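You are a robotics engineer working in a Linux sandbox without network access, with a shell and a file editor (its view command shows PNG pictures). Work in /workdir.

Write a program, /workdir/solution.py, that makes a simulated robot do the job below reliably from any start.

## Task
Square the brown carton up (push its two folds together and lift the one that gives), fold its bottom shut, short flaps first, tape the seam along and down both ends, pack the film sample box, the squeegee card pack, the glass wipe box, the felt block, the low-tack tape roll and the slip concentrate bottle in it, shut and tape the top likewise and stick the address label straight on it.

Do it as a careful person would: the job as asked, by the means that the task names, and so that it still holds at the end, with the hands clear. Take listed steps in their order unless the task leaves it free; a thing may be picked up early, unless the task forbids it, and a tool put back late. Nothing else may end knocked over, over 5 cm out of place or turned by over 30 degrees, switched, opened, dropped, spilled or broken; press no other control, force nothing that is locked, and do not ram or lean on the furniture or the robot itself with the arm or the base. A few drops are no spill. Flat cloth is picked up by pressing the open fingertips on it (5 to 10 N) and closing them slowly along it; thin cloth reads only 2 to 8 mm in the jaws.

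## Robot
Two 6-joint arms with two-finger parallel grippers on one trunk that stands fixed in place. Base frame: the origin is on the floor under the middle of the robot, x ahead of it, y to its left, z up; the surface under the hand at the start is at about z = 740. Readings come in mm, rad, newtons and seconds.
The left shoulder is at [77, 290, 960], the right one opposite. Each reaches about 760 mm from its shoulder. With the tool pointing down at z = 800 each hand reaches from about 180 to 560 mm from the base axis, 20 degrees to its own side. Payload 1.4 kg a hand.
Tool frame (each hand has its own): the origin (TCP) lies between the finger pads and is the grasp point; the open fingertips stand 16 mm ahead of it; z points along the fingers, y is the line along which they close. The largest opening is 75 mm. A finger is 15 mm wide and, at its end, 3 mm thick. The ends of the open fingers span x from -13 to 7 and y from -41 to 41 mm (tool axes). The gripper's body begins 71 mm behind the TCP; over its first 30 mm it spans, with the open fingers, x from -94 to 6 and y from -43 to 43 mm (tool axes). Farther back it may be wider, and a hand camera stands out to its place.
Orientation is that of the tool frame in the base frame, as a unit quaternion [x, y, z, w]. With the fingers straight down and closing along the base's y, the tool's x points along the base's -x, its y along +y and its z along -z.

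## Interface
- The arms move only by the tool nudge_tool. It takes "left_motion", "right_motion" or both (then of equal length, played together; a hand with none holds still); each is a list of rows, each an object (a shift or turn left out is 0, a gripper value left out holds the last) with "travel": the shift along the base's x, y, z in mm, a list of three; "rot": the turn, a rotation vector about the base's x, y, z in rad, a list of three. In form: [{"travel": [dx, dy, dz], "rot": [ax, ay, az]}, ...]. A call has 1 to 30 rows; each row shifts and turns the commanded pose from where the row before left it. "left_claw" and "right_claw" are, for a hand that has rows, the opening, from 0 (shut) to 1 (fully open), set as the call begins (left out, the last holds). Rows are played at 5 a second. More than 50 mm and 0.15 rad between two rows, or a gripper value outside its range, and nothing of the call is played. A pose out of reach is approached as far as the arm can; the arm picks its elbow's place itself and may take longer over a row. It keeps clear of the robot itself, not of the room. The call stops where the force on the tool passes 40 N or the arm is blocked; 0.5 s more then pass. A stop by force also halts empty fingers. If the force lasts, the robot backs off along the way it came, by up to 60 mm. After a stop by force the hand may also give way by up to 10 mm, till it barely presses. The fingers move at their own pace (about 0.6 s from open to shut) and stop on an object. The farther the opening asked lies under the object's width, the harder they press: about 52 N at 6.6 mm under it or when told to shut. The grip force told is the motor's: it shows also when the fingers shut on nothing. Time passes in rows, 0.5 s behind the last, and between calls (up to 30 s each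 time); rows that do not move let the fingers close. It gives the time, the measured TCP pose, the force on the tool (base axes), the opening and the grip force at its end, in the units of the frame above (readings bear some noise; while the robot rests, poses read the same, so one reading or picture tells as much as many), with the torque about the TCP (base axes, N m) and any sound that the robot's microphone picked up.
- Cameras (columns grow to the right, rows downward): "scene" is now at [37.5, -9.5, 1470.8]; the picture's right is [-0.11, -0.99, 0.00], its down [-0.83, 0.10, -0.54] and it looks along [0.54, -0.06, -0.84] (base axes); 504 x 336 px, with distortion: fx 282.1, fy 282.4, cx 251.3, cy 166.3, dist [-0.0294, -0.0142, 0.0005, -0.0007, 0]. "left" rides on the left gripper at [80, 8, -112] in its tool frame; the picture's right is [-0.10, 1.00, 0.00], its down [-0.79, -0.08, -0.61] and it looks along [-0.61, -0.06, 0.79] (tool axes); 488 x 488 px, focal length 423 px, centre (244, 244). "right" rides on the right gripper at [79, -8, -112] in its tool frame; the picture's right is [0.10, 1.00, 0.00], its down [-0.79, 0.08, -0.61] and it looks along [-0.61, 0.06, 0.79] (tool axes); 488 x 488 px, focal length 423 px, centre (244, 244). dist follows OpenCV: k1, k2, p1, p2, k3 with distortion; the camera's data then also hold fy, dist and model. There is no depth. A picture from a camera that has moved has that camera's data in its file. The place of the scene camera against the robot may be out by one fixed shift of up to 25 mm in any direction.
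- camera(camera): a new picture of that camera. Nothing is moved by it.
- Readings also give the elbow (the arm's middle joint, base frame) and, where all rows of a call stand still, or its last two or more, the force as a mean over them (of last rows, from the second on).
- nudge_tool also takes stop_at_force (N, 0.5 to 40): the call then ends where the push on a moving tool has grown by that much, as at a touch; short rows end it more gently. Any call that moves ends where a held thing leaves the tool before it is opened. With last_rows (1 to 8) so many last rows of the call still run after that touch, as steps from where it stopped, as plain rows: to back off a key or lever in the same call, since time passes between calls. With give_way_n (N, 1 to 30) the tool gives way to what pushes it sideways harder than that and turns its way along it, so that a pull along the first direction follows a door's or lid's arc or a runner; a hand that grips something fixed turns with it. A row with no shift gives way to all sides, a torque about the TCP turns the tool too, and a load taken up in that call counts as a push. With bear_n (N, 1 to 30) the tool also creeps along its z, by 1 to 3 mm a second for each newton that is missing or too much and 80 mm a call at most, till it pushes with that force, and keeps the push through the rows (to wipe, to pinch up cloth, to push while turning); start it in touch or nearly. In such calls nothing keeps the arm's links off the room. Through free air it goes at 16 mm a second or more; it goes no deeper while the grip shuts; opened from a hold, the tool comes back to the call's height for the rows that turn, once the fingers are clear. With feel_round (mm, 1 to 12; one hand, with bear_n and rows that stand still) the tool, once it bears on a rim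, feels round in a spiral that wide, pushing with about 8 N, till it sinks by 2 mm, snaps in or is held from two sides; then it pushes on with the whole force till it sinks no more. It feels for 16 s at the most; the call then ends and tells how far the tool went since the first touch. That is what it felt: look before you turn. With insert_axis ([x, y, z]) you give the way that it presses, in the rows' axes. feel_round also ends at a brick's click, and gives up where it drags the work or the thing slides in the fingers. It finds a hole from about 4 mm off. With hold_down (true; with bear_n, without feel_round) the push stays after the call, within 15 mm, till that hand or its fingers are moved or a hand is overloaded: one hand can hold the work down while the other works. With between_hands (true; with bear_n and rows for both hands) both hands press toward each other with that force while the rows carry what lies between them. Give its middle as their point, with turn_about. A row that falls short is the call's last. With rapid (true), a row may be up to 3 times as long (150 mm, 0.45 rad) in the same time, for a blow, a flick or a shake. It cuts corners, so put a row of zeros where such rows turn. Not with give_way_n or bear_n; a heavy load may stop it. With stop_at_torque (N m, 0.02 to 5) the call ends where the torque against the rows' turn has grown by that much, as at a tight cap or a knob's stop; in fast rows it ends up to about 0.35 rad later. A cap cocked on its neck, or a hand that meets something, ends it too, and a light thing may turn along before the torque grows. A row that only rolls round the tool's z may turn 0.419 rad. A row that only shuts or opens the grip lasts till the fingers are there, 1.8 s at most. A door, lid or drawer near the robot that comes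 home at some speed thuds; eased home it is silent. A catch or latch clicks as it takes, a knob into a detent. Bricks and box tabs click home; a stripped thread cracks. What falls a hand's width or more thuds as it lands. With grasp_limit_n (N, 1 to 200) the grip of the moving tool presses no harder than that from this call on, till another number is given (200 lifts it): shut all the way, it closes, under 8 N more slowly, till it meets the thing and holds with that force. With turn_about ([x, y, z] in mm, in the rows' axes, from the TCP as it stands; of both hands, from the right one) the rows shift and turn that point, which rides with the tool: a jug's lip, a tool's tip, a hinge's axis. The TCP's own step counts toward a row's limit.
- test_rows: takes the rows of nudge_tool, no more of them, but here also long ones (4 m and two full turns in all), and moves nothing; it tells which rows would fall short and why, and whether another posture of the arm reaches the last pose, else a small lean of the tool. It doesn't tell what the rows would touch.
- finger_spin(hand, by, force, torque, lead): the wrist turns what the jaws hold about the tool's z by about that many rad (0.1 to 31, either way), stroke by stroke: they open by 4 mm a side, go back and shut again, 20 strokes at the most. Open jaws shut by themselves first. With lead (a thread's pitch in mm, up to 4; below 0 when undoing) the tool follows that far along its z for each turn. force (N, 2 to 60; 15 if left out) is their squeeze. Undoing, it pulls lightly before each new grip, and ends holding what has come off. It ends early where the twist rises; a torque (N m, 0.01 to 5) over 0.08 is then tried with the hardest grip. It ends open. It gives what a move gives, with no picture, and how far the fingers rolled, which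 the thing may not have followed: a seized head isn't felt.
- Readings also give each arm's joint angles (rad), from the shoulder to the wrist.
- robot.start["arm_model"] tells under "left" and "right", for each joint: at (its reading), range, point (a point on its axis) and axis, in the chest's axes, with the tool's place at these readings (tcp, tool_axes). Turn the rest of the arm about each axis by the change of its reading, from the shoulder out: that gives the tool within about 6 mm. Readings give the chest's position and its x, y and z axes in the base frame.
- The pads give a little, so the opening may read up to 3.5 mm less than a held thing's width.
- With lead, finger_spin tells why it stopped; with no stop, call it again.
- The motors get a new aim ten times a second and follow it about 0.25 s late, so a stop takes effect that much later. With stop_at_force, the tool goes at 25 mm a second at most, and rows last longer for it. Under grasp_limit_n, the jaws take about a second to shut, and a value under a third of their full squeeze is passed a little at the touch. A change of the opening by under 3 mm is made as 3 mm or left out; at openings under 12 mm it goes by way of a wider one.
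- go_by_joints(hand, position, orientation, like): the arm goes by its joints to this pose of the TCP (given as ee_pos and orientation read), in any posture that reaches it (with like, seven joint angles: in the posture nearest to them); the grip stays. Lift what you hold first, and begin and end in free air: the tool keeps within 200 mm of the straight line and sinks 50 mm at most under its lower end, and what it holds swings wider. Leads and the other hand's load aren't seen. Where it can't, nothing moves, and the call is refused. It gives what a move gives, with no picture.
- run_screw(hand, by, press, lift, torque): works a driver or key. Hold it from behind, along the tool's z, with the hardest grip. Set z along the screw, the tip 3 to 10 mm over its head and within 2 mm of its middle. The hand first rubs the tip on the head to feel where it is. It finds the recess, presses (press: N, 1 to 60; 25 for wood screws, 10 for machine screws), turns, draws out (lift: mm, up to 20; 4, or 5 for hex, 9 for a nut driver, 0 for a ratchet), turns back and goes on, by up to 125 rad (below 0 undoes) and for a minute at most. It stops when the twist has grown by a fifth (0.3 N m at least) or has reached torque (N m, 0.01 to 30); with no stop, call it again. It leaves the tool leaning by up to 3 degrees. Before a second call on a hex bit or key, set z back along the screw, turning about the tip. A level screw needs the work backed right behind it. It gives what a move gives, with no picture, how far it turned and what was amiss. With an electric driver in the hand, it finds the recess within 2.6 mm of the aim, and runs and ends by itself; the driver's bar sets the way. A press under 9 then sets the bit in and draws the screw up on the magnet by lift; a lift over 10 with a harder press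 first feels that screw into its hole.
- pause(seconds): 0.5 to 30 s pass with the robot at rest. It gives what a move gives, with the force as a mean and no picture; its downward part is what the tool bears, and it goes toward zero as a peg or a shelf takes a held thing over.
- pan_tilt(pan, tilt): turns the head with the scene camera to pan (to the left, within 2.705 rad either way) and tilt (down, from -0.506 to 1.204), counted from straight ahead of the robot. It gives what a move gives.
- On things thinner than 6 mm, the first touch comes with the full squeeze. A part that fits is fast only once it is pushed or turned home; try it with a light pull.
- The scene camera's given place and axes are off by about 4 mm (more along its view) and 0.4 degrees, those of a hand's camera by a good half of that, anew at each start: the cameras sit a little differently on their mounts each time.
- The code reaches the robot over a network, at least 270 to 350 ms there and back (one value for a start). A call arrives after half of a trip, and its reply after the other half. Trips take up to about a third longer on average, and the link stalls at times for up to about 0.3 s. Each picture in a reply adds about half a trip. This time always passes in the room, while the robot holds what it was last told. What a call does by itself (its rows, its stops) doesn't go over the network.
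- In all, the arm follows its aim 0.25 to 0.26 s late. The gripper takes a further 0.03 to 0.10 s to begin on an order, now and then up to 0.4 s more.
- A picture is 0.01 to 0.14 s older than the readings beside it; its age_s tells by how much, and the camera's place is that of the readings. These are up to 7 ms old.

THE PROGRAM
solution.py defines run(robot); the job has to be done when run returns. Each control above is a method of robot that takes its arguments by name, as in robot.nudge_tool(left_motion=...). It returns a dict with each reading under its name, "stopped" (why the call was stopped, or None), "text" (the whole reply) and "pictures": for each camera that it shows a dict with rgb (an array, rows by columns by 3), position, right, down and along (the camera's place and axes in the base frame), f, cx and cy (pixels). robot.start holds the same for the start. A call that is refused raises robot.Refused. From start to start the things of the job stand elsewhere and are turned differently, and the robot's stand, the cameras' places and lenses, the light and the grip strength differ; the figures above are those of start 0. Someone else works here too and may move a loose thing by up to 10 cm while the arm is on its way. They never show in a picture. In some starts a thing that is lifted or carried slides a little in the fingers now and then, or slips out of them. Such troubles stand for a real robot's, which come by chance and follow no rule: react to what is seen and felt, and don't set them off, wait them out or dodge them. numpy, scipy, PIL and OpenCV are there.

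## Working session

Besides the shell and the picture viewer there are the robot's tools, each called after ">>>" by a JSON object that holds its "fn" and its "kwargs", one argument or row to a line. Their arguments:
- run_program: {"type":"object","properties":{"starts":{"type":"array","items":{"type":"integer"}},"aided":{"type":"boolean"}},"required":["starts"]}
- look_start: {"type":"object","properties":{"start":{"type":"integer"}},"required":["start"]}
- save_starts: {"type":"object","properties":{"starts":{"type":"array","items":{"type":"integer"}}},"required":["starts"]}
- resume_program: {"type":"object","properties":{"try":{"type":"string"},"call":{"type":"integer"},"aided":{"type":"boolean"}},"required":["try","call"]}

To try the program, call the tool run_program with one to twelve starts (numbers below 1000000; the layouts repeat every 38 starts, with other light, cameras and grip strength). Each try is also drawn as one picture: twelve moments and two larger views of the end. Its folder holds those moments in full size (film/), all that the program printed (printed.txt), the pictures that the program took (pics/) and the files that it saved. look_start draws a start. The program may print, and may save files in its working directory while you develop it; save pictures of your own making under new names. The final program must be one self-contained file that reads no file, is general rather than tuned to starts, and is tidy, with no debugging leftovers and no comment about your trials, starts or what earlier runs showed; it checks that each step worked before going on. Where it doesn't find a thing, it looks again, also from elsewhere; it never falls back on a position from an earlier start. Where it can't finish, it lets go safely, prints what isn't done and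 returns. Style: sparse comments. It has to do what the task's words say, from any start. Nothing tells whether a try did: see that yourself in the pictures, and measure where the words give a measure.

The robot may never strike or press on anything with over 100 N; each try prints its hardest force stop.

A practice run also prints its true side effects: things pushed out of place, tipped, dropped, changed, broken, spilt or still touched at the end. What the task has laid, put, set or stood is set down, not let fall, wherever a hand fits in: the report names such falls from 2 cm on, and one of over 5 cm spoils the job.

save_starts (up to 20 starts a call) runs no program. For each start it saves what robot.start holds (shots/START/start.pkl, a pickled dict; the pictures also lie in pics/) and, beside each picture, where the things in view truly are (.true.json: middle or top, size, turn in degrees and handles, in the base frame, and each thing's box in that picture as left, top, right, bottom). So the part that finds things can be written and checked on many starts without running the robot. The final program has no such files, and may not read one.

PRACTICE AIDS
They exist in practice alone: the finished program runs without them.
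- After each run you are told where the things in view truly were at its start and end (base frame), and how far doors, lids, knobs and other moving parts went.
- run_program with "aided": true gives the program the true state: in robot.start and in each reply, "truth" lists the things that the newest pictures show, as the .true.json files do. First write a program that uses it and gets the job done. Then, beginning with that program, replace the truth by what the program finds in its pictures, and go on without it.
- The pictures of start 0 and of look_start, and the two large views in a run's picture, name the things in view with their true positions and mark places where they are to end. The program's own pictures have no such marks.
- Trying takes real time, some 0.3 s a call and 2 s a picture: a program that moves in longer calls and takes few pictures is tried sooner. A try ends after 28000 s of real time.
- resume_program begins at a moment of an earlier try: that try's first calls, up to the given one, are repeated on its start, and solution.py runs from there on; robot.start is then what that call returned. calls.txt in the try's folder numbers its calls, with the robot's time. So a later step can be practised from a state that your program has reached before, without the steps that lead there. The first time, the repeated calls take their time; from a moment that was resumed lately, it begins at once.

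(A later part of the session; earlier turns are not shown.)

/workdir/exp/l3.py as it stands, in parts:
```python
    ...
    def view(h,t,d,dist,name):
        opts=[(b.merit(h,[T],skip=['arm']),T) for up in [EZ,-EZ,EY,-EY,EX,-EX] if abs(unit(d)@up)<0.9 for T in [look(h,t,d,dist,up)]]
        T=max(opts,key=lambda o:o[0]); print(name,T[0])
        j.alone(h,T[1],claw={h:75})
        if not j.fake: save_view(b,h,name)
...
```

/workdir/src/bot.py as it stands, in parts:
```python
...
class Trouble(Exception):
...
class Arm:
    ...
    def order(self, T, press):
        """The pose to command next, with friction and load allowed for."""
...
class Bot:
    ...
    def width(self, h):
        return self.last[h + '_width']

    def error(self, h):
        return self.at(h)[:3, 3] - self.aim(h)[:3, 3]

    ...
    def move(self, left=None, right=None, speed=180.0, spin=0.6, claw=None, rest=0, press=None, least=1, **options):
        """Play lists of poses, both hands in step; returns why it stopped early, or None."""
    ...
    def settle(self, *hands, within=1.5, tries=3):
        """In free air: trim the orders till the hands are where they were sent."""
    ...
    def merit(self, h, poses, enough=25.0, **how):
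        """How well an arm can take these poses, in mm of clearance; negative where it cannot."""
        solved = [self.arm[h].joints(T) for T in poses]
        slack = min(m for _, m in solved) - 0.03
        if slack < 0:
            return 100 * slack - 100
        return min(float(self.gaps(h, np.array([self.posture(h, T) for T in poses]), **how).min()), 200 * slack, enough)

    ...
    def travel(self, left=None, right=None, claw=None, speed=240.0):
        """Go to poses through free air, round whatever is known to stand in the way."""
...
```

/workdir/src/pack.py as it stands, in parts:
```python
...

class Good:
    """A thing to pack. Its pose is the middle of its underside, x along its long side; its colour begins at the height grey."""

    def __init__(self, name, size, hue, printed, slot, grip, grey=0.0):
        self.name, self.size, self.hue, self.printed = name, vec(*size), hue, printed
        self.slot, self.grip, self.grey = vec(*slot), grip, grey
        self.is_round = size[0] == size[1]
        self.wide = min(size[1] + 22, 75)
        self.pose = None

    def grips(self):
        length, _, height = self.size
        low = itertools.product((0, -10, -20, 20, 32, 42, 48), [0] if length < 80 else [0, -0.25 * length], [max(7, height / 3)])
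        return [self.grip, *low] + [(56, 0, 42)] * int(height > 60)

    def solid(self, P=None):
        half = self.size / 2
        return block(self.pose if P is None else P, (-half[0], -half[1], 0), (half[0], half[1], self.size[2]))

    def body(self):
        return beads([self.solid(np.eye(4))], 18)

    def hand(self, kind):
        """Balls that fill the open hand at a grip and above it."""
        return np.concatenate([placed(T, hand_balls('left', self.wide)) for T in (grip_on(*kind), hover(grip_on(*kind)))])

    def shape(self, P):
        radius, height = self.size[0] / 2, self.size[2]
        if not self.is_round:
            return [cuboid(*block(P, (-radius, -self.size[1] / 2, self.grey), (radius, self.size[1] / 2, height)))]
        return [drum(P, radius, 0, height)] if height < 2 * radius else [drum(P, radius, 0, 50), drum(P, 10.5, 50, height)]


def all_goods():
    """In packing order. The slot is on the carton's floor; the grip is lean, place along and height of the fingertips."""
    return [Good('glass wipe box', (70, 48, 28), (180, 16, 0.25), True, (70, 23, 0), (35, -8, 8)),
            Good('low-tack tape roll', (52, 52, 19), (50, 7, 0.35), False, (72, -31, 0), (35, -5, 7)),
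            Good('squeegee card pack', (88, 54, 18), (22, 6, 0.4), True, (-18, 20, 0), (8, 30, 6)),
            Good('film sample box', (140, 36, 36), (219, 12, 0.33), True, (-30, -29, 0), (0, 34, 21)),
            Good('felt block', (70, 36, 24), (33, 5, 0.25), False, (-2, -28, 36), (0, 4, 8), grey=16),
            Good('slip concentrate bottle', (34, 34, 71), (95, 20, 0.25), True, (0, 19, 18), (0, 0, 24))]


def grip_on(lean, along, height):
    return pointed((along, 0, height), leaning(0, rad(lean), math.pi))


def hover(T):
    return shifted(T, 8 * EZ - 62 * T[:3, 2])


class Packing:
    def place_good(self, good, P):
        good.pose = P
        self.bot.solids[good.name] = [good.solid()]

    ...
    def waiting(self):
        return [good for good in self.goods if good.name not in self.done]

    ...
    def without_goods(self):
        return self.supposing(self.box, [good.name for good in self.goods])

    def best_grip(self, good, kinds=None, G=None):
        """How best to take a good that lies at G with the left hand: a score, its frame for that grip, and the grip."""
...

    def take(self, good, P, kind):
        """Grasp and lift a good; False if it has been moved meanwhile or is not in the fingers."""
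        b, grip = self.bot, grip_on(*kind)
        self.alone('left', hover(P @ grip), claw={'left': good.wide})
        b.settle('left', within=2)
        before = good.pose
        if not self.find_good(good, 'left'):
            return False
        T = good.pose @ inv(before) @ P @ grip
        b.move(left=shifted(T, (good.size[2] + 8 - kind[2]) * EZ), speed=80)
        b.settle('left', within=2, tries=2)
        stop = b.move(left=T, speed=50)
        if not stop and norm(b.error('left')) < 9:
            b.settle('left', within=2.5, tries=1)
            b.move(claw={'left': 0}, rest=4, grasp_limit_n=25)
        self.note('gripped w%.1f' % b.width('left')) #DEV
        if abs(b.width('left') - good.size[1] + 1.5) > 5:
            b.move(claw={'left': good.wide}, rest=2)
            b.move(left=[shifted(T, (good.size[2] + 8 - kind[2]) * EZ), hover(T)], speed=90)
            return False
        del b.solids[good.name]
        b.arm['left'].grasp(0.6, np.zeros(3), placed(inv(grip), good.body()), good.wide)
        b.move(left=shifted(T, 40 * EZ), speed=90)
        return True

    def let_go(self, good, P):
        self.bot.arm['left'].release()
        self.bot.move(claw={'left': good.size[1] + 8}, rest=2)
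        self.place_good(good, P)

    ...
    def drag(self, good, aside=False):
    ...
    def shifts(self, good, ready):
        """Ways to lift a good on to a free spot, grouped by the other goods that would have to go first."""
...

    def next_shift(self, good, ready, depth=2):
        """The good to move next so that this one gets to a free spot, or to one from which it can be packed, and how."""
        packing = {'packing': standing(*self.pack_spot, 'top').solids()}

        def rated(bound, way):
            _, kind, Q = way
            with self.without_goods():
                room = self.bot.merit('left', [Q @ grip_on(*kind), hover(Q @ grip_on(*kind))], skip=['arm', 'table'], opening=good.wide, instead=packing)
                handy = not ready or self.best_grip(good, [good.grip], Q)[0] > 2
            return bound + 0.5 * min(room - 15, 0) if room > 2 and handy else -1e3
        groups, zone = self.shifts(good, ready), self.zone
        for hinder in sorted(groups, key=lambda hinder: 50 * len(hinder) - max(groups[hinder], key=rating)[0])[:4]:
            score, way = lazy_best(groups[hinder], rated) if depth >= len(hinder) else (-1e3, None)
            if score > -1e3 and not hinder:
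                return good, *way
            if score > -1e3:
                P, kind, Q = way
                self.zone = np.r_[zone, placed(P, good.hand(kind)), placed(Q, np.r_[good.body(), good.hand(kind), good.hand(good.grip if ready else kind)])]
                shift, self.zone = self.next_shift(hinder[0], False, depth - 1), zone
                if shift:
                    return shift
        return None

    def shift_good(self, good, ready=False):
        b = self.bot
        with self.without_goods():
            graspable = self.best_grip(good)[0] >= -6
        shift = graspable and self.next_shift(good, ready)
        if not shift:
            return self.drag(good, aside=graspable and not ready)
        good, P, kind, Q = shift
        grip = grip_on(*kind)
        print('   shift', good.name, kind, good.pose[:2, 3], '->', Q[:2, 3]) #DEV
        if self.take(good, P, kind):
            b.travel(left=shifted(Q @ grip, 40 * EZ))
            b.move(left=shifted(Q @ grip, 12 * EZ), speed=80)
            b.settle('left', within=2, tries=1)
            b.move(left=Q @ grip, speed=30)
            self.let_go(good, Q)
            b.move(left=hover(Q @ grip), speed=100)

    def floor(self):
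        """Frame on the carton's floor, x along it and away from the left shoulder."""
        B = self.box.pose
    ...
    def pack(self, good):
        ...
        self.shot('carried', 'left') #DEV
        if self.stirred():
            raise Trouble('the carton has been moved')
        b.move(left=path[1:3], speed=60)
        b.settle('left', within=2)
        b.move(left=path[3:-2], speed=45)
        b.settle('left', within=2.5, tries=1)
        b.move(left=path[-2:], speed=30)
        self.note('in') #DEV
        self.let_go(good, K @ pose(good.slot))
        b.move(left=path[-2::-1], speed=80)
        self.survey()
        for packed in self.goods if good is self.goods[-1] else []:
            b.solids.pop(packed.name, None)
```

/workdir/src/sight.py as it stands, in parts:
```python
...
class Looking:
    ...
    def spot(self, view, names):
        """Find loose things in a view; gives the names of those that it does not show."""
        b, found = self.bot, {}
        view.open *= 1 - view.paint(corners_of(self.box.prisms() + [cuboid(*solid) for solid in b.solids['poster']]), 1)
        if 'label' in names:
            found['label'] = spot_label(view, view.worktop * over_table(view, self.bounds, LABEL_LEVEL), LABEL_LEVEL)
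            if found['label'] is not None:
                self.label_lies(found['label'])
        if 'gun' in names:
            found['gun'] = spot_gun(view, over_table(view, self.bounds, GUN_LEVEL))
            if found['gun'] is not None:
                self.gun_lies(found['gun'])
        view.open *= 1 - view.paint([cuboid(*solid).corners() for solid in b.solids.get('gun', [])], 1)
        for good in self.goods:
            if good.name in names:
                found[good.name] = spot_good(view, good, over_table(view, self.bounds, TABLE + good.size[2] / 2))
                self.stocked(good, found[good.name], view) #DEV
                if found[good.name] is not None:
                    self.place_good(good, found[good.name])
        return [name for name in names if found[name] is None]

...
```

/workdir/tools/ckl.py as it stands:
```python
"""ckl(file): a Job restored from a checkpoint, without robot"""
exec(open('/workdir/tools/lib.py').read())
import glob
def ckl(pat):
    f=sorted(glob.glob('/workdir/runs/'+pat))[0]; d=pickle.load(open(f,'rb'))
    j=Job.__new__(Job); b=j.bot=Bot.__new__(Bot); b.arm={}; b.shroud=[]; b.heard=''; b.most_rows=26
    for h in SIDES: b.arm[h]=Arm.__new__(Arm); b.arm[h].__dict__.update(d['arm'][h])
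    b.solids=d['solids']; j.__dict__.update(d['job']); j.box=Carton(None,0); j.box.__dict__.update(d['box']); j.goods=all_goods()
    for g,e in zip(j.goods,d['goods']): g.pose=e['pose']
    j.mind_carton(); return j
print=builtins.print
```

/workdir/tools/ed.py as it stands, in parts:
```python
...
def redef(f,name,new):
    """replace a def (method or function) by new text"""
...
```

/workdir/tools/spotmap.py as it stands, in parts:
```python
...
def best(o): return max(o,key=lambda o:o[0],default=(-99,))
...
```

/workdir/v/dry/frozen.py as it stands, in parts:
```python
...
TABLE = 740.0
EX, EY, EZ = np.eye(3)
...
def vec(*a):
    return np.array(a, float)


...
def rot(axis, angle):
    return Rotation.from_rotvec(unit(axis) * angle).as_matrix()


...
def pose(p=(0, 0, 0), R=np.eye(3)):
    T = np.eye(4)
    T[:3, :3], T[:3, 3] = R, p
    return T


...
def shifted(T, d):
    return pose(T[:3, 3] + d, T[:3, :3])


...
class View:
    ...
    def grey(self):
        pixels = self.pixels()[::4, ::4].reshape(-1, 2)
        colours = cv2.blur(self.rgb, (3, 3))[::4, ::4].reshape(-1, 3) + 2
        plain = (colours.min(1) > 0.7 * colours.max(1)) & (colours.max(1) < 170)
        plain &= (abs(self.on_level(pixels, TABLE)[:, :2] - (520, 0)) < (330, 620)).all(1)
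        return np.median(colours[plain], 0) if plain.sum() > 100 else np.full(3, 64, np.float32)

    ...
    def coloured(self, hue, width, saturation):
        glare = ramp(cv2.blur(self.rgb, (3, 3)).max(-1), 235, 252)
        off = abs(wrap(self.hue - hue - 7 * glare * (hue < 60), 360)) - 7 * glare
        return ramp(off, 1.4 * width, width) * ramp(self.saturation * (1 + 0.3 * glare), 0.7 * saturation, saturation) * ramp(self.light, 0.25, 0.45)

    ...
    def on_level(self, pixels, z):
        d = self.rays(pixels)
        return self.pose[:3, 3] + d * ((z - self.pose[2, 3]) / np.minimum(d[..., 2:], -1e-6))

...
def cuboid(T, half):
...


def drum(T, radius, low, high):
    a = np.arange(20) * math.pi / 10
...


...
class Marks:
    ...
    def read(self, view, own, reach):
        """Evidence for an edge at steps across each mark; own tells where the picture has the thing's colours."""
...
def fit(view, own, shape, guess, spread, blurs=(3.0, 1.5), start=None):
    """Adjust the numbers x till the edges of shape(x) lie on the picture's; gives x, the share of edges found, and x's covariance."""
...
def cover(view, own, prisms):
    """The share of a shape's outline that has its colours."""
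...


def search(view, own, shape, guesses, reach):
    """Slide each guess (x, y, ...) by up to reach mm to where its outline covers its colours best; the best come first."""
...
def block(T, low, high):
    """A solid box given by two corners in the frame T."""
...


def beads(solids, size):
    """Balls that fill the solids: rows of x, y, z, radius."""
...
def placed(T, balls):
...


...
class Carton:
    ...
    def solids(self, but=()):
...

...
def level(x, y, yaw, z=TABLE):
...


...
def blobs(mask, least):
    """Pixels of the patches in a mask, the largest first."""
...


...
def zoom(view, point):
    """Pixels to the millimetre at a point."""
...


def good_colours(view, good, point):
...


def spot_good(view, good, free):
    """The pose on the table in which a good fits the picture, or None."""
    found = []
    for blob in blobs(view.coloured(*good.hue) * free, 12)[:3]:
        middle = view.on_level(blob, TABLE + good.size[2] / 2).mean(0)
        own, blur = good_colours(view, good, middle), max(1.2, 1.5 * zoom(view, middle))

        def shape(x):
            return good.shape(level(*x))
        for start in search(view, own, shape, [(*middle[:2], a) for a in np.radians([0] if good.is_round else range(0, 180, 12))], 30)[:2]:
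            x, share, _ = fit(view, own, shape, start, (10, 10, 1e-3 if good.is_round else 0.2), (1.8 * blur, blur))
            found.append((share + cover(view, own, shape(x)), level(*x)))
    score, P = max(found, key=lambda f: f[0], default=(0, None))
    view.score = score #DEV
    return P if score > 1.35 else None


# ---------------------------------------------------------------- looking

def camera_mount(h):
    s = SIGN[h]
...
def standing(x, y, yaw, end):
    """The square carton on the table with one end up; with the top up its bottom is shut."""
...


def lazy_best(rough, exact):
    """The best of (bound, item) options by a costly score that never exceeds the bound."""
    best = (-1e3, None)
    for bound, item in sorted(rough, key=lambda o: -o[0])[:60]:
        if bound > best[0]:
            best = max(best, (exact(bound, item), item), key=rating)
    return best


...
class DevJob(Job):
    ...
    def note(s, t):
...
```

```bash
cd /workdir; cat src/dev.py | sed -n 1,226p; grep -h "^ *in [0-9]*s" runs/07[5-9]*/log.txt | grep -o " l e[-0-9,]*" | sort | uniq -c | sort -k1nr | awk '{print $3}' | tr '\n' ' '
```

```text
import time, json, sys, pickle
np.set_printoptions(precision=1, suppress=True, linewidth=200)
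T0 = time.time()
QUIET = [False]
def _log(self, hands):
    L = self.last
    for h in hands:
        if QUIET[0]: break
        T = self.at(h); a = self.aim(h)
        print('  [%.1f] %s p%s e%s r%s F%s w%.1f' % (L['time_s'], h[0], T[:3, 3].round(0).astype(int), (T[:3, 3] - a[:3, 3]).round(1), np.degrees(rotvec(T @ inv(a))).round(0).astype(int), self.push(h), L[h + '_width']))
    extra = [l for l in L['text'].split('\n') if not any(l.startswith(k) for k in ('time_s', 'left_', 'right_', 'chest', 'head pan', 'left joints', 'right joints'))]
    extra = [l for l in extra if l and not l.startswith('stops so far')]
    if VERBOSE[0] > 1: print('RAW', ' '.join('%s lead %s F%s' % (h[0], (self.arm[h].sent[:3, 3] - self.reading(h)[:3, 3]).round(), L[h + '_contact_force']) for h in SIDES))
    for h, arm in self.arm.items():
        T = things(L); arm.__dict__.setdefault('rel', None)
        if not arm.taken or not len(arm.holds): arm.rel = None; continue
        c = [(norm(vec(*x['centre']) - self.at(h)[:3, 3]), n) for n, x in T.items() if 'centre' in x and (n == 'red tape gun' if h == 'right' else n in [g.name for g in all_goods()])]
        if c and min(c)[0] < 110:
            x = T[min(c)[1]]; p = apply(inv(self.at(h)), apply(GAUGE[0], x['centre']))
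            if arm.rel is not None and norm(p - arm.rel) > 3.5: print('   INHAND [%.1f]' % L['time_s'], min(c)[1][:8], arm.rel.round(), '->', p.round(), 'w%.1f' % self.width(h))
            if arm.rel is None or norm(p - arm.rel) > 3.5: arm.rel = p
    if L['stopped'] or extra: print('   >> [%.1f]' % L['time_s'], ' / '.join(extra)[:300])
Bot.log = _log
GAUGE = [np.eye(4)]
def things(r):
    t = r.get('truth') or []
    t = t['things'] if isinstance(t, dict) else t
    return {x['name']: x for x in t}
def snap(b, cam='scene', note='', show='carton'):
    r = b.robot.camera(camera=cam)
    T = things(r); o = []
    for n, x in T.items():
        if any(k in n for k in show.split(',')) and 'inside' not in n:
            n = n.replace('brown carton ', '').replace(' flap', '').replace('bottom', 'B').replace('top', 'T')
            if 'now' in x: o.append('%s %d' % (n, x['now']) + (' c%s' % [int(a) for a in x['centre']] if 'wall' in n else ''))
            else: o.append('%s %s y%d t%d' % (n, [int(a) for a in x['centre']], x['yaw'], x['tilt']))
    print('SNAP', cam, note, 'wall %.0f' % (time.time() - T0), '; '.join(o))
    return r
NCALL = [0]
class Counted:
    def __init__(s, r): s.r = r; s.start = r.start; s.Refused = r.Refused
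    def __getattr__(s, n):
        f = getattr(s.r, n)
        def g(**k):
            NCALL[0] += 1
            return f(**k)
        return g
def devbot(robot, start=None):
    import os
    robot = Counted(robot)
    b = Bot(robot); S = robot.start
    if robot.start['time_s'] > 0:
        import glob
        c = []
        for f in glob.glob('/workdir/ck/%s_*.pkl' % start):
            t, x = map(float, os.path.basename(f)[:-4].split('_')[1:3])
            if -0.3 < S['time_s'] - t < 1.6 and abs(x - S['left_ee_pos'][0]) < 1.5: c.append((-os.path.getmtime(f), f))
        key = min(c)[1][9:]
        b.arm, b.memo = pickle.load(open('/workdir/' + key, 'rb'))
        b.arm = {h: Arm.__new__(Arm) for h in SIDES} if False else {h: _arm(d) for h, d in b.arm.items()}
    else:
        b.memo = {}
        S = pickle.load(open('/workdir/v/skew.pkl', 'rb'))
        for h in SIDES:
            b.arm[h].skew = S[str(start), h]; b.resync(h)
    b.start = start; b.solids = b.memo.setdefault('solids', {})
    return b
def _arm(d):
    a = Arm.__new__(Arm); a.opening, a.holds = 0.0, np.zeros((0, 4)); a.__dict__.update(d); return a
def ck(b, note=''):
    L = b.last
    pickle.dump(({h: a.__dict__ for h, a in b.arm.items()}, b.memo), open('/workdir/ck/%s_%.1f_%.1f.pkl' % (b.start, L['time_s'], L['left_ee_pos'][0]), 'wb'))
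    print('CK', note, L['time_s'], 'call +%d' % NCALL[0])
def tip(p, R): return pose(np.asarray(p, float) - R @ vec(0, 0, 16), R)
def live(b, keys='wall'):
    T = things(b.last); o = []
    for n, x in T.items():
        if any(k in n for k in keys.split(',')) and 'inside' not in n:
            n = n.replace('brown carton ', '').replace(' flap', '').replace('bottom', 'B').replace('top', 'T')
            if 'now' in x: o.append('%s %d' % (n, x['now']) + (' c%s' % [int(a) for a in x['centre']] if 'wall' in n else ''))
            else: o.append('%s %s y%d t%d' % (n, [int(a) for a in x['centre']], x['yaw'], x['tilt']))
    return '; '.join(o)
def true_carton(r):
    T = things(r); i = T['brown carton inside']
    return i
CAM = {'left': pose((80, 8, -112), np.column_stack([unit([-0.10, 1, 0]), unit(np.cross([-0.61, -0.06, 0.79], [-0.10, 1, 0])), unit([-0.61, -0.06, 0.79])])),
       'right': pose((79, -8, -112), np.column_stack([unit([0.10, 1, 0]), unit(np.cross([-0.61, 0.06, 0.79], [0.10, 1, 0])), unit([-0.61, 0.06, 0.79])]))}
def look(h, target, d, dist, up):
    """tool pose so that the camera looks along d at target; 'up' = where picture top points"""
    d = unit(d); y = -unit(np.asarray(up, float) - d * np.dot(up, d)); C = pose(np.asarray(target, float) - d * dist, np.column_stack([np.cross(y, d), y, d]))
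    U, _, V = np.linalg.svd(CAM[h][:3, :3])
    return C @ turned(np.eye(4), EX, rad(-6)) @ inv(pose(CAM[h][:3, 3], U @ V))
def save_view(b, h, name):
    r = b.robot.camera(camera=h); p = dict(r['pictures'][h]); v = View(p)
    if h in SIDES: P = b.at(h) @ inv(b.reading(h)) @ v.pose @ small(b.arm[h].skew[16:22])
    else: P = v.pose
    pickle.dump((p, P, {k: b.at(k) for k in SIDES}, things(r)), open(name + '.pkl', 'wb'))
    return r
def gun_true(r):
    g = [x for n, x in things(r).items() if 'gun' in n]
    return pose(g[0]['centre'], rot(EZ, rad(g[0]['yaw']))) if g else None
def gunpose(B, s, z, lam):
    x = vec(-math.sin(lam), 0, -math.cos(lam)); y = vec(-math.cos(lam), 0, math.sin(lam)); R = np.column_stack([x, y, np.cross(x, y)])
    return B @ pose(vec(s, 0, z) - R @ vec(142, -50, 0), R)
def extra(b):
    return [l for l in b.last['text'].split('\n') if not any(l.startswith(k) for k in ('time_s', 'left_', 'right_', 'chest', 'head pan', 'left joints', 'right joints'))]
def box_true(r):
    """box frame: x to right wall, z to top, y to front wall; shear angle"""
    T = things(r); w = [x['now'] for n, x in T.items() if n.endswith(('left wall', 'right wall'))] + [180 - x['now'] for n, x in T.items() if n.endswith('back wall')]
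    th = rad(np.mean(w)) if w else rad(88); c, s = 75 * math.cos(th), 75 * math.sin(th)
    M = dict(front=(-c, s + 1.75), back=(c, -s - 1.75), left=(-111.75, 0), right=(111.75, 0)); P = []; Q = []
    for n, x in T.items():
        k = n.split()[2:]
        if n == 'brown carton': P.append((*M['front'], 0)); Q.append(x['centre'])
        elif n == 'brown carton inside': P.append((-c, s - 74.2, -45)); Q.append(x['top'])
        elif n.startswith('brown') and k[-1] == 'wall': P.append((*M[k[0]], 0)); Q.append(x['centre'])
        elif n.startswith('brown') and k[-1] == 'flap':
            P.append((*M[k[0]], (50.5 if k[0] in ('front', 'back') else 46.8) * (1 if k[1] == 'top' else -1))); Q.append(x['pivot'])
    if len(P) < 3: return None, th
    P, Q = np.array(P), np.array(Q); U, S, V = np.linalg.svd((Q - Q.mean(0)).T @ (P - P.mean(0)))
    if S[1] < 500: return None, th
    R = U @ np.diag([1, 1, np.linalg.det(U @ V)]) @ V
    return pose(Q.mean(0) - R @ P.mean(0), R), th
def boxline(b, r=None):
    r = r or b.last; B, th = box_true(r)
    f = ' '.join('%s%s%d' % (n.split()[2][0].upper(), n.split()[3][0], x['now']) for n, x in sorted(things(r).items(), key=lambda a: a[0].split()[::-1]) if n.endswith('flap') and abs(x['now']) >= 2)
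    if B is None: return 'nobox ' + f
    return 'box %d,%d,%d yaw%.0f%s sh%.0f %s' % (*B[:3, 3], deg(math.atan2(B[1, 0], B[0, 0])), (' z%.2f,%.2f,%.2f' % tuple(B[:3, 2])) * int(abs(B[2, 2]) < 0.9995), deg(th), f)
def state(b, note=''):
    print(note, '%.0fs' % b.last['time_s'], boxline(b), '|', ' '.join('%s e%d,%d,%d F%d,%d,%d' % (h[0], *b.error(h).round(), *b.push(h).round()) for h in SIDES), b.last['stopped'] or '')
def scene(b):
    r = b.robot.camera(camera='scene'); b.last = {**b.last, 'truth': r.get('truth')}; return r

def true_world(b, start=None):
    T = {}
    for c in ('scene', 'left', 'right'): T.update({x['name']: x for x in json.load(open('/workdir/shots/%d/pics/000_%s.true.json' % (b.start, c)))['things']})
    T.update(things(b.last))
    for n, x in T.items():
        if 'size' in x and 'centre' in x and not n.startswith('brown'):
            b.solids[n] = [(pose(x['centre'], rot(EZ, rad(x['yaw']))), vec(*x['size']) / 2)]
    if b.start == 15:
        b.solids['poster'] = [block(np.eye(4), (720, -180, 740), (950, 240, 1010))]
        b.solids.setdefault('label feeder', [block(pose((656, -285, 777)), (-85, -60, -37), (60, 60, 40))])
        b.solids.setdefault('red tape gun', [(pose((475, -390, 769)), vec(160, 70, 29))])
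    see_box(b)
def see_box(b):
    B, th = box_true(b.last)
    if B is not None:
        T = things(b.last); A = b.memo.setdefault('flaps', {})
        A.update({tuple(n.split()[2:4]): rad(x['now']) for n, x in T.items() if n.endswith('flap')})
        c = Carton(B, th); c.flaps.update(A); b.solids['carton'] = c.solids()
    return B, th

VERBOSE = [0]
import builtins
LOG = []
def print(*a, **k):
    if __name__ == '__main__' or 'Fake' in globals(): return builtins.print(*a, **k)
    if not LOG: LOG.append(open('log.txt', 'w'))
    builtins.print(*a, **k, file=LOG[0], flush=True)
class DevJob(Job):
    def __init__(s, robot):
        s.fake = type(robot).__name__ == 'Fake'; QUIET[0] = True
        robot = robot if s.fake else Counted(robot)
        Job.__init__(s, robot); s.gauge = np.eye(4); s.shots = 0; s.T = {}
        S = robot.start
        if s.fake: return robot.setup(s)
        if S['time_s'] > 0:
            import glob, os
            c = []
            for f in glob.glob('/workdir/runs/*/ck_*.pkl'):
                t, x, y = map(float, os.path.basename(f)[:-4].split('_')[1:4])
                if -0.5 < S['time_s'] - t < 15 and abs(x - S['left_joint angles'][0]) < 0.01 and abs(y - S['right_ee_pos'][0]) < 1.5: c.append((abs(S['time_s'] - t) // 2, -os.path.getmtime(f), f))
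            print('resume', min(c)[2]); s.restore(min(c)[2])
    def restore(s, f):
        d = pickle.load(open(f, 'rb')); b = s.bot
        for h in SIDES: b.arm[h].__dict__.update(d['arm'][h])
        b.solids = d['solids']; s.__dict__.update(d['job']); s.box = Carton(None, 0); s.box.__dict__.update(d['box']); s.mind_carton(); GAUGE[0] = s.gauge
        for g, e in zip(s.goods, d['goods']): g.pose = e['pose']; g.__dict__.update({k: v for k, v in e.items() if k not in g.__dict__})
    def ck(s, t=''):
        if s.fake: return print('CK', t, '%.0fs' % s.bot.last['time_s'], 'cpu %.0f' % time.process_time())
        b = s.bot; L = b.last
        d = dict(arm={h: a.__dict__ for h, a in b.arm.items()}, solids=b.solids, box=s.box.__dict__, goods=[g.__dict__ for g in s.goods], job={k: v for k, v in s.__dict__.items() if k not in ('bot', 'box', 'goods', 'fake', 'shots')})
        pickle.dump(d, open('ck_%.1f_%.3f_%.1f_%s.pkl' % (L['time_s'], L['left_joint angles'][0], L['right_ee_pos'][0], t.replace(' ', '-')), 'wb'))
        print('CK', t, '%.0fs' % L['time_s'], 'call +%d' % NCALL[0], 'cpu %.0f' % time.process_time())
    def saw(s, name, v):
        if s.fake: return
        s.shots += 1; s.T.update(things(s.bot.last))
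        pickle.dump(dict(rgb=v.rgb.astype(np.uint8), open=np.packbits(v.open > 0), pose=v.pose, focal=v.focal, centre=v.centre, dist=v.dist, truth=things(s.bot.last), gauge=s.gauge, name=name,
                         box=s.box and dict(s.box.__dict__), taped=s.taped, at={h: s.bot.at(h) for h in SIDES}, w={h: s.bot.width(h) for h in SIDES}, gun=s.gun), open('v%03d.pkl' % s.shots, 'wb'))
    def calibrated(s, S):
        c = s.T.get('brown carton'); print('cal', [round(e.left) for _, _, e in S], s.scene_error[:3], len(s.places))
        if c:
            t = level(*c['centre'][:2], rad(c['yaw'])) @ pose((75, 0, 0)); m = place_of(s.box.pose)
            s.gauge = pose(np.r_[m[:2] - t[:2, 3], 0]); GAUGE[0] = s.gauge; print('gauge', s.gauge[:2, 3], deg(wrap(m[2] - rad(c['yaw']))))
    def truebox(s):
        B, th = box_true(s.bot.last)
        return (None, th) if B is None else (s.gauge @ B, th)
    def surveyed(s, v, box, share, cov, sup):
        B, th = s.truebox(); o = 'survey v%d %.0fs %.2f %.2f %d at %d,%d,%d y%d sh%d' % (s.shots, s.bot.last['time_s'], share, cov, sup, *box.pose[:3, 3], deg(heading_of(box.pose[:3, 0])), deg(box.shear))
        T = things(s.bot.last); fl = {k: deg(a) for k, a in box.flaps.items()}
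        if B is not None: o += ' | err %s r%s sh%.0f' % ((box.pose[:3, 3] - B[:3, 3]).round().astype(int), np.degrees(rotvec(box.pose @ inv(B))).round().astype(int), deg(box.shear - th))
        for k, a in fl.items():
            x = T.get('brown carton %s %s flap' % k)
            if k[1] not in s.taped and (abs(a) > 4 or x and abs(x['now']) > 4): o += ' %s%s%d/%s' % (k[0][0].upper(), k[1][0], a, '%d' % x['now'] if x else '?')
        print(o)
    def confirmed(s, v, parts, share, cov): print('   confirm v%d %.2f %.2f' % (s.shots, share, cov), np.concatenate(corners_of(parts)).mean(0).round())
    def stocked(s, g, P, v):
        x = s.T.get(g.name)
        print('   stock v%d' % s.shots, g.name[:5], '%.2f' % v.score, 'MISSING' if P is None else P[:2, 3].round().astype(int), '' if P is None or not x else 'err %s %.0f' % ((P[:2, 3] - apply(s.gauge, x['centre'])[:2]).round(), 0 if g.is_round else deg(wrap(heading_of(P[:3, 0]) - rad(x['yaw']), math.pi))))
    def rep(s, S, t):
        if not s.fake: print('  roll', t, s.roller(S).round(0), 'F', (s.bot.push('right') @ S[:3, :3]).round(0), boxline(s.bot)[:22])
    def tipnote(s): s.note('tips')
    def shot(s, t, h='right'):
        if s.fake: return
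        b = s.bot; s.look(h); print('   ' + t, 'v%d' % s.shots, 'w', b.width(h))
    def note(s, t):
        if not s.fake: state(s.bot, '   ' + t + ''.join(' %s%s' % (h[0], np.round(s.bot.last[h + '_contact_force']).astype(int)) for h in SIDES) * VERBOSE[0])
    def troubled(s, name, why, attempt):
        if s.fake: raise why
        if not isinstance(why, Trouble): import traceback; print(traceback.format_exc()[-900:])
        builtins.print('TROUBLE %.0fs' % s.bot.last['time_s'], name, str(why)[:90]); s.ck('trouble')
        if attempt >= MAXTRY[0]: raise RuntimeError('too many')
MAXTRY = [3]
e0,1,0 e-1,-1,2 e0,2,1 e1,1,0 e-1,-1,1 e0,1,1 e0,2,2 e1,0,1 e-1,-2,1 e-1,0,1 e-1,0,2 e-1,1,3 e-3,1,0 e0,0,1 e0,0,2 e0,1,-1 e0,1,2 e1,-1,5 e1,2,0 e1,2,1 e1,2,4 e2,0,1 e-1,-1,-1 e-1,-1,4 e-1,-2,2 e-1,-2,5 e-1,-3,-1 e-1,-3,5 e-1,0,-2 e-1,0,0 e-1,1,0 e-1,1,1 e-1,1,2 e-1,2,1 e-2,-1,0 e-2,0,-2 e-2,0,0 e-2,1,2 e-2,2,-3 e-2,2,0 e-2,2,1 e-2,3,2 e0,-1,0 e0,-2,5 e0,0,-1 e0,0,-2 e0,0,0 e0,0,3 e0,2,-1 e0,2,0 e0,3,-1 e0,3,0 e0,3,1 e0,3,2 e1,-1,1 e1,-1,2 e1,-2,0 e1,-2,7 e1,-3,3 e1,-3,4 e1,-4,6 e1,-5,7 e1,0,4 e1,1,-3 e1,1,1 e1,1,2 e1,1,4 e1,2,2 e1,2,3 e1,3,1 e2,-2,-1 e2,-2,1 e2,-2,2 e2,-4,5 e2,-4,6 e2,-5,6 e2,0,-1 e2,0,0 e2,0,3 e2,0,8 e2,2,0 e3,-1,6 e3,-4,10 e3,-4,9 e3,-5,9 e3,-6,9 e3,0,5 e4,-7,10 e5,-4,9 
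```

```bash
cd /workdir; cat src/room.py; sed -n 1,60p src/fold.py; cat tools/ed.py
```

```text
# ---------------------------------------------------------------- keeping clear

BODY = [(pose((-30, 0, 700)), vec(200, 410, 170)), (pose((0, 0, 1200)), vec(45, 45, 400))] + [(pose((70, y, 940)), vec(58, 58, 80)) for y in (300, -300)]
REACH = vec(450, 450, 350, 220, 190, 110)


def block(T, low, high):
    """A solid box given by two corners in the frame T."""
    low, high = np.asarray(low, float), np.asarray(high, float)
    return T @ pose((low + high) / 2), abs(high - low) / 2


def beads(solids, size):
    """Balls that fill the solids: rows of x, y, z, radius."""
    out = []
    for T, half in solids:
        n = np.maximum(1, np.round(2 * half / size)).astype(int)
        cells = np.stack(np.meshgrid(*[(2 * np.arange(k) + 1) / k - 1 for k in n]), -1).reshape(-1, 3) * half
        out += [np.c_[apply(T, cells), np.full(len(cells), 0.8 * norm(half / n))]]
    return np.concatenate(out)


def placed(T, balls):
    return np.c_[apply(T, balls[:, :3]), balls[:, 3]]


def hand_balls(side, opening, fingers=True):
    w, c = opening / 2, 8 * SIGN[side]
    balls = [(-44, 0, -135, 32), (-44, 0, -105, 33), (5, c, -122, 11), (30, c, -120, 11), (55, c, -118, 11), (86, c, -118, 19)]
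    for s in (-1, 1):
        balls += [(x, 24 * s, -72, 25) for x in (-72, -44, -16)] + [(x, s * (w + 12), -52, 17) for x in (-72, -40, -8)]
        balls += [(-8, s * (w + 6), -27, 15), (-32, s * (w + 4), -31, 11), (-6, s * (w + 1), -6, 10), (0, s * w, 10, 6)] * fingers
    return np.array(balls, float)


def arm_balls(side, Q, tool):
    """Centres and radii of the balls that stand for an arm, for many postures at once."""
    s = SIGN[side]
    q = np.atleast_2d(Q).T[..., None]
    r = np.cos(q[0]) * EX - s * np.sin(q[0]) * EY
    t = s * np.sin(q[0]) * EX + np.cos(q[0]) * EY

    def along(a):
        return r * np.sin(a) + EZ * np.cos(a)
    shoulder = vec(60, s * 300, 960) + 20 * r
    elbow = shoulder + UPPER * along(q[1])
    knee = elbow + 60 * along(q[1] + q[2] - math.pi / 2)
    wrist = elbow + FORE * along(q[1] + q[2] - FORE_BEND)
    a, yaw, roll = q[1] + q[2] + q[3], s * (q[4] - math.pi / 2), -s * q[5]
    link, back = along(a), along(a - math.pi / 2)
    palm = wrist + WRIST * link
    across, z = t * np.cos(yaw) - link * np.sin(yaw), link * np.cos(yaw) + t * np.sin(yaw)
    axes = np.stack([across * np.sin(roll) - back * np.cos(roll), across * np.cos(roll) + back * np.sin(roll), z], 1)
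    links = [(shoulder + (elbow - shoulder) * k, 42) for k in (0.5, 0.75)] + [(elbow, 48), (knee, 42)]
    links += [(knee + (wrist - knee) * k, 33) for k in (0.2, 0.4, 0.6, 0.8, 1)]
    links += [((wrist + palm) / 2, 33), (palm, 35), (palm + 45 * back, 32), (palm + 72 * back, 33)]
    centres = np.concatenate([np.stack([p for p, _ in links], 1), palm[:, None] + (tool[:, :3] + TOOL) @ axes], 1)
    return centres, np.r_[[k for _, k in links], tool[:, 3]]


def distances(points, solids):
    """Distance of each point from the nearest solid (negative inside)."""
    best = np.full(points.shape[:-1], 1e3)
    for T, half in solids:
        d = abs((points - T[:3, 3]) @ T[:3, :3]) - half
        best = np.minimum(best, np.sqrt((np.maximum(d, 0) ** 2).sum(-1)) + np.minimum(d.max(-1), 0))
    return best


def gaps_to(solids, balls, frames):
    """How far some balls stay from each of the solids when placed by each of the frames."""
    centres = balls[:, :3] @ frames[:, :3, :3].transpose(0, 2, 1) + frames[:, None, :3, 3]
    return np.array([(distances(centres, [solid]) - balls[:, 3]).min(1) for solid in solids]).reshape(len(solids), len(frames))


def ball_gaps(first, second):
    (a, ra), (b, rb) = first, second
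    d = (a * a).sum(-1)[:, :, None] + (b * b).sum(-1)[:, None] - 2 * a @ b.transpose(0, 2, 1)
    return (np.sqrt(np.maximum(d, 0)) - ra[:, None] - rb).min((1, 2))


def line(a, b, step=18.0):
    return np.linspace(a, b, 2 + int(norm((b - a) * REACH) / step))


def find_way(start, goal, free):
    """Joint-space corners of a path from start to goal on which free() holds, or None."""
    def joins(a, b):
        return free(line(a, b)).all()
    if joins(start, goal):
        return [start, goal]
    rng = np.random.default_rng(1)
    trees = [([start], [-1]), ([goal], [-1])]

    def grow(tree, target):
        nodes, parents = tree
        k = int(np.argmin((((np.array(nodes) - target) * REACH) ** 2).sum(1)))
        steps = line(nodes[k], target)[:40]
        good = int(np.argmin(np.r_[free(steps), False])) - 1
        if good < 1:
            return False
        for i in [*range(6, good, 6), good]:
            nodes.append(steps[i])
            parents.append(k)
            k = len(nodes) - 1
        return np.allclose(nodes[-1], target)

    def branch(tree):
        k, out = len(tree[0]) - 1, []
        while k >= 0:
            out.append(tree[0][k])
            k = tree[1][k]
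        return out
    for n in range(900):
        spread = 0.3 + n / 400
        target = start + (goal - start) * rng.random() + rng.normal(size=6) * spread
        size = len(trees[n % 2][0])
        grow(trees[n % 2], np.clip(target, LOW + 0.1, HIGH - 0.1))
        if len(trees[n % 2][0]) > size and grow(trees[1 - n % 2], trees[n % 2][0][-1]):
            path = branch(trees[0])[::-1] + branch(trees[1])[1:]
            break
    else:
        return None
    for _ in range(60):
        if len(path) < 3:
            break
        i, j = sorted(rng.choice(len(path) - 1, 2, replace=False))
        a, b = (path[k] + (path[k + 1] - path[k]) * rng.random() for k in (i, j))
        if joins(a, b):
            path = path[:i + 1] + [a, b] + path[j + 1:]
    k = 0
    while k + 2 < len(path):
        if joins(path[k], path[k + 2]):
            del path[k + 1]
        else:
            k += 1
    return path


# ---------------------------------------------------------------- folding

RIDGES = np.array([(-44, 12, -46), (-44, -12, -46), (4, 17, -46), (4, -17, -46)], float)


def pointed(point, R, contact=TIP):
    return pose(np.asarray(point, float) - R @ contact, R)


def leaning(heading, lean, roll=0.0):
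    """Tool axes with the fingers leant from straight down towards a heading; the camera is on top at no roll."""
    d = vec(math.cos(heading), math.sin(heading), 0)
    return facing(d * math.sin(lean) - EZ * math.cos(lean), d * math.cos(lean) + EZ * math.sin(lean)) @ rot(EZ, roll)


def sole_path(C, heading, roll, angles):
    """Poses that bear down on a flap's free edge with a flank of the shut fingers; heading 0 is tips inward."""
    toes = math.copysign(1, math.cos(heading))
    R = leaning(heading - math.pi / 2, rad(55), roll)
    ridges = RIDGES @ R.T
    rise = np.arctan2(ridges[:, 2], toes * ridges[:, 1])
    ridge = unit(RIDGES[np.argmin(rise)])
    reach = abs(math.cos(rise.min())) / max(abs((R @ ridge)[1]), 0.5)
    for angle in angles:
        slope = rad(np.interp(angle, (0, 15, 35), (16, 10, 0)))
        want = -toes * slope + rad(np.interp(angle, (65, 95), (0, 13 * (toes > 0))))
        contact = TIP + ridge * 26 * reach + vec(5 * np.sign(ridge[0]), 3 * np.sign(ridge[1]), -2)
        T = pointed(rot(EX, rad(angle)) @ (0, BOARD, FLAP), rot(EX, toes * (want - rise.min())) @ R, contact)
        yield C @ T, contact, C[:3, :3] @ (0, -math.tan(slope), -1)


class Folding:
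    def choose(self, options, what, least=0.0):
        """The best of (score, ...) options; one that was tried before yields to others that are nearly as good."""
        def name(option):
            return (what, *[a for a in option[1:] if isinstance(a, (int, str))])
        options = list(options)
        best = max((o for o in options if o[0] >= least - 5 * min(self.attempt, 3)), key=lambda o: o[0] - 4 * self.tried[name(o)], default=None)
        if best is None:
            print('   best', max([o[0] for o in options], default=None)) #DEV
            raise Trouble('found no way to ' + what)
        self.tried[name(best)] += 1
        print('   choose', what, [round(float(a), 1) if isinstance(a, float) else a for a in best if isinstance(a, (int, float, str))]) #DEV
        return best[1:]

    def aside(self, h):
        return pose((210, SIGN[h] * 470, 1010), facing((0.25, 0, -1), -EX))

    def alone(self, h, T, **how):
        """Bring one hand to T with the other out of its way."""
        b, o = self.bot, OTHER[h]
        near = b.gaps(h, b.posture(h, T), skip=[*b.solids, 'table'])[0] < 90
        b.travel(**{h: T}, **({o: self.aside(o)} if near else {}), **how)

    def together(self, **how):
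        try:
            self.bot.travel(**how)
        except Trouble:
import re
def sub(f,a,b):
    f='/workdir/'+f if '/' in f else '/workdir/src/'+f+'.py'
    s=open(f).read(); assert s.count(a)==1,(f,s.count(a),a); open(f,'w').write(s.replace(a,b))
def redef(f,name,new):
    """replace a def (method or function) by new text"""
    f='/workdir/src/'+f+'.py'; L=open(f).read().split('\n')
    k=[i for i,l in enumerate(L) if re.match(r'\s*def %s\('%name,l) and len(l)-len(l.lstrip())<=4]; assert len(k)==1,(name,k); k=k[0]; ind=len(L[k])-len(L[k].lstrip())
    e=k+1
    while e<len(L) and (not L[e].strip() or len(L[e])-len(L[e].lstrip())>ind): e+=1
    while not L[e-1].strip(): e-=1
    new=new.strip('\n').split('\n') if new.strip() else []
    if new and ind and not new[0].startswith(' '): new=[' '*ind+l if l else l for l in new]
    if not new and e<len(L) and not L[e].strip(): e+=1
    open(f,'w').write('\n'.join(L[:k]+new+L[e:]))
```

```bash
cd /workdir; export OMP_NUM_THREADS=1; python3 - <<'E'
import re
s=open('src/pack.py').read()
a=s.index('class Good:'); b=s.index('    def grips(self):')
s=s[:a]+'''class Good:
    """A thing to pack. Its pose is the middle of its underside, x along its long side; its colour begins at the height grey."""

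    def __init__(self, name, hue, printed, *rests, grey=0.0):
        self.name, self.hue, self.printed, self.rests, self.grey = name, hue, printed, rests, grey
        self.pose = None
        self.rest(*rests[0])

    def rest(self, size, slot, grip):
        """Take on a way of lying: the slot is on the carton's floor; the grip is lean, place along and height of the fingertips."""
        self.size, self.slot, self.grip = vec(*size), vec(*slot), grip
        self.is_round, self.wide = size[0] == size[1], min(size[1] + 22, 75)

'''+s[b:]
a=s.index('    def shape(self, P):'); b=s.index('def grip_on(')
s=s[:a]+'''    def shape(self, P):
        x, y, height = self.size * (0.5, 0.5, 1)
        return [drum(P, x, 0, height) if self.is_round else cuboid(*block(P, (-x, -y, self.grey), (x, y, height)))]


class Bottle(Good):
    def shape(self, P):
        radius, length = self.size.min() / 2, self.size.max()
        B = P if self.is_round else P @ pose((-length / 2, 0, radius), rot(EY, math.pi / 2))
        return [drum(B, radius, 0, 50), drum(B, 10.5, 50, length)]


def all_goods():
    """In packing order."""
    return [Good('glass wipe box', (180, 16, 0.25), True, ((70, 48, 28), (70, 23, 0), (35, -8, 8))),
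            Good('low-tack tape roll', (50, 7, 0.35), False, ((52, 52, 19), (72, -31, 0), (35, -5, 7))),
            Good('squeegee card pack', (22, 6, 0.4), True, ((88, 54, 18), (-18, 20, 0), (8, 30, 6))),
            Good('film sample box', (219, 12, 0.33), True, ((140, 36, 36), (-30, -29, 0), (0, 34, 21))),
            Good('felt block', (33, 5, 0.25), False, ((70, 36, 24), (-2, -28, 36), (0, 4, 8)), grey=16),
            Bottle('slip concentrate bottle', (95, 20, 0.25), True, ((34, 34, 71), (0, 19, 18), (0, 0, 24)), ((71, 34, 34), (-5, 19, 18), (0, 3, 8)))]


'''+s[b:]
open('src/pack.py','w').write(s)
E
tools/e <<'E'
redef('find','spot_good','''
def spot_good(view, good, free):
    """The pose on the table in which a good fits the picture, or None; the good takes on the way of lying that fits best."""
    def shape(x):
        return good.shape(level(*x))
    found = []
    for blob, rest in itertools.product(blobs(view.coloured(*good.hue) * free, 12)[:3], good.rests):
        good.rest(*rest)
        middle, toppled = view.on_level(blob, TABLE + good.size[2] / 2).mean(0), rest is not good.rests[0]
        own, blur = good_colours(view, good, middle), max(1.2, 1.5 * zoom(view, middle))
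        turns = np.radians([0] if good.is_round else range(0, 360 if toppled else 180, 12))
        for start in search(view, own, shape, [(*middle[:2], a) for a in turns], 30)[:2]:
            x, share, _ = fit(view, own, shape, start, (10, 10, 1e-3 if good.is_round else 0.2), (1.8 * blur, blur))
            found.append((share + cover(view, own, shape(x)) - 0.15 * toppled, level(*x), rest))
    score, P, rest = max(found, key=rating, default=(0, None, good.rests[0]))
    good.rest(*rest)
    view.score = score #DEV
    view.all = [round(f[0], 2) for f in found] #DEV
    return P if score > 1.35 else None
''')
redef('pack','next_shift','''
def plan_shifts(self, good, ready, later=()):
    """Moves that get a good to a free spot, or to one from which it can be packed, with those of the goods that hinder it first."""
    packing = {'packing': standing(*self.pack_spot, 'top').solids()}

    def rated(bound, way):
        _, kind, Q = way
        with self.without_goods():
            room = self.bot.merit('left', [Q @ grip_on(*kind), hover(Q @ grip_on(*kind))], skip=['arm', 'table'], opening=good.wide, instead=packing)
            handy = room > 2 and (not ready or self.best_grip(good, [good.grip], Q)[0] > 2)
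        return bound + 0.5 * min(room - 15, 0) if handy else -1e3
    groups, zone, places = self.shifts(good, ready), self.zone, [(other, other.pose) for other in self.waiting()]
    usable = [hinder for hinder in groups if len(hinder + later) <= 2 and not set(hinder) & set(later)]
    for hinder in sorted(usable, key=lambda hinder: 50 * len(hinder) - max(groups[hinder], key=rating)[0])[:4]:
        score, way = lazy_best(groups[hinder], rated, 200)
        if score <= -1e3:
            continue
        P, kind, Q = way
        self.zone = np.r_[zone, placed(P, good.hand(kind)), placed(Q, np.r_[good.body(), good.hand(kind), good.hand(good.grip if ready else kind)])]
        plans = []
        for other in hinder:
            plans.append(self.plan_shifts(other, False, (*later, good)))
            for moved, _, _, spot in plans[-1]:
                self.place_good(moved, spot)
        self.zone = zone
        for other, place in places:
            self.place_good(other, place)
        if all(plans):
            return sum(plans, []) + [(good, *way)]
    return []
''')
redef('pack','shift_good','''
def shift_good(self, good, ready=False):
    b = self.bot
    with self.without_goods():
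        graspable = self.best_grip(good)[0] >= -6
    plan = graspable and self.plan_shifts(good, ready)
    if not plan:
        return self.drag(good, aside=graspable and not ready)
    for moved, P, kind, Q in plan:
        print('   shift', moved.name, kind, moved.pose[:2, 3], '->', Q[:2, 3]) #DEV
        if ready and self.best_grip(good, [good.grip])[0] >= -3 or not self.take(moved, P, kind):
            return
        T = Q @ grip_on(*kind)
        b.travel(left=shifted(T, 40 * EZ))
        b.move(left=shifted(T, 12 * EZ), speed=80)
        b.settle('left', within=2, tries=1)
        b.move(left=T, speed=30)
        self.let_go(moved, Q)
        b.move(left=hover(T), speed=100)
''')
sub('plan','def lazy_best(rough, exact):','def lazy_best(rough, exact, most=60):')
sub('plan','key=lambda o: -o[0])[:60]:','key=lambda o: -o[0])[:most]:')
sub('pack',"""        if abs(b.width('left') - good.size[1] + 1.5) > 5:
            b.move(claw""","""        if not self.holding(good):
            b.move(claw""")
sub('pack',"""    def take(self, good, P, kind):""","""    def holding(self, good):
        return abs(self.bot.width('left') - good.size[1] + 1.5) < 5

    def take(self, good, P, kind):""")
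sub('pack',"""        self.note('in') #DEV
""","""        self.note('in') #DEV
        if not self.holding(good) or b.error('left')[2] > 20:
            b.move(left=path[-2::-1], speed=60)
            raise Trouble('the %s has not got down to its place' % good.name)
""")
E
grep -n "def rating" -A3 src/*.py
cat > /tmp/a.py <<'E'
import sys; sys.path.insert(0,'/workdir/tools')
from ckl import *
j=ckl('079_start65/ck_1029*'); b=j.bot
g=j.goods[1]; j.zone=beads(j.box.solids(),30); t=time.time()
for s in j.plan_shifts(g,True): print(s[0].name,s[2],s[3][:2,3])
print(time.time()-t)
E
python3 /tmp/a.py; cat tools/vv.py
```

```text
src/geom.py:100:def rating(option):
src/geom.py-101-    return option[0]
src/geom.py-102-
src/geom.py-103-
2.142165422439575
"""vv.py RUN n n n [-t] [-m] : crops of saved views round the carton -> v/a.png (t: true box overlay, m: mask)"""
import sys,glob,os
exec(open('/workdir/tools/lib.py').read())
def loadv(run,n):
    d=pickle.load(open(glob.glob('/workdir/runs/%03d_*'%int(run))[0]+'/v%03d.pkl'%int(n),'rb')) if str(run).isdigit() else pickle.load(open('%s/v%03d.pkl'%(run,int(n)),'rb'))
    P=d['pose']; v=View(dict(rgb=d['rgb'],right=P[:3,0],along=P[:3,2],position=P[:3,3],f=d['focal'][0],fy=d['focal'][1],cx=d['centre'][0],cy=d['centre'][1],dist=d['dist']))
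    v.open=np.unpackbits(d['open'])[:v.open.size].reshape(v.open.shape).astype(np.float32); v.d=d
    v.box=None
    if d['box']: v.box=Carton(None,0); v.box.__dict__.update(d['box'])
    B,th=box_true({'truth':list(d['truth'].values())}); v.true=None
    if B is not None:
        v.true=Carton(d['gauge']@B,th); v.known=[]
        if v.box: v.true.flaps.update(v.box.flaps)
        for k in v.true.flaps:
            x=d['truth'].get('brown carton %s %s flap'%k)
            if x: v.true.flaps[k]=rad(x['now']); v.known.append(k)
    return v
def edges(parts):
    out=[]
    for p in parts:
        c=p.corners()
        out+=[(c[a],c[b]) for a,b,_,_ in p.edges()] if isinstance(p,Prism) else [tuple(c)]
    return out
def crop(v,centre,s,half=70,parts=(),mask=False,gamma=0.8):
    im=cv2.resize((255*(v.rgb/255)**gamma).astype(np.uint8),None,fx=s,fy=s,interpolation=cv2.INTER_CUBIC)
    if mask:
        m=cv2.resize(v.open,None,fx=s,fy=s,interpolation=cv2.INTER_NEAREST)<0.5; im[m]=(im[m]*0.6+(0,0,80)).astype(np.uint8)
    for p,col in parts: draw(v,edges(p),s,col,im)
    if centre is None: return im
    c=(v.project(centre)*s).astype(int); h=int(half*s); im=np.pad(im,((2*h,2*h),(2*h,2*h),(0,0)))
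    return im[c[1]+h:c[1]+3*h,c[0]+h:c[0]+3*h]
if __name__=='__main__':
    a=[x for x in sys.argv[1:] if x[0]!='-']; ims=[]
    for n in a[1:]:
        v=loadv(a[0],n); box=v.true or v.box; sc=v.d['name']=='scene'
        im=np.ascontiguousarray(crop(v,box.pose[:3,3]+30*EZ if sc and '-f' not in sys.argv else None,(3.5 if '-f' not in sys.argv else 1) if sc else 1,70,[(box.prisms(),(0,255,0))]*('-t' in sys.argv),'-m' in sys.argv)); cv2.putText(im,n,(3,14),0,0.5,(255,255,0)); ims.append(im)
    if os.path.exists('/workdir/v/a.png'): os.remove('/workdir/v/a.png')
    tile(ims,min(3,len(ims)),'/workdir/v/a.png')
```

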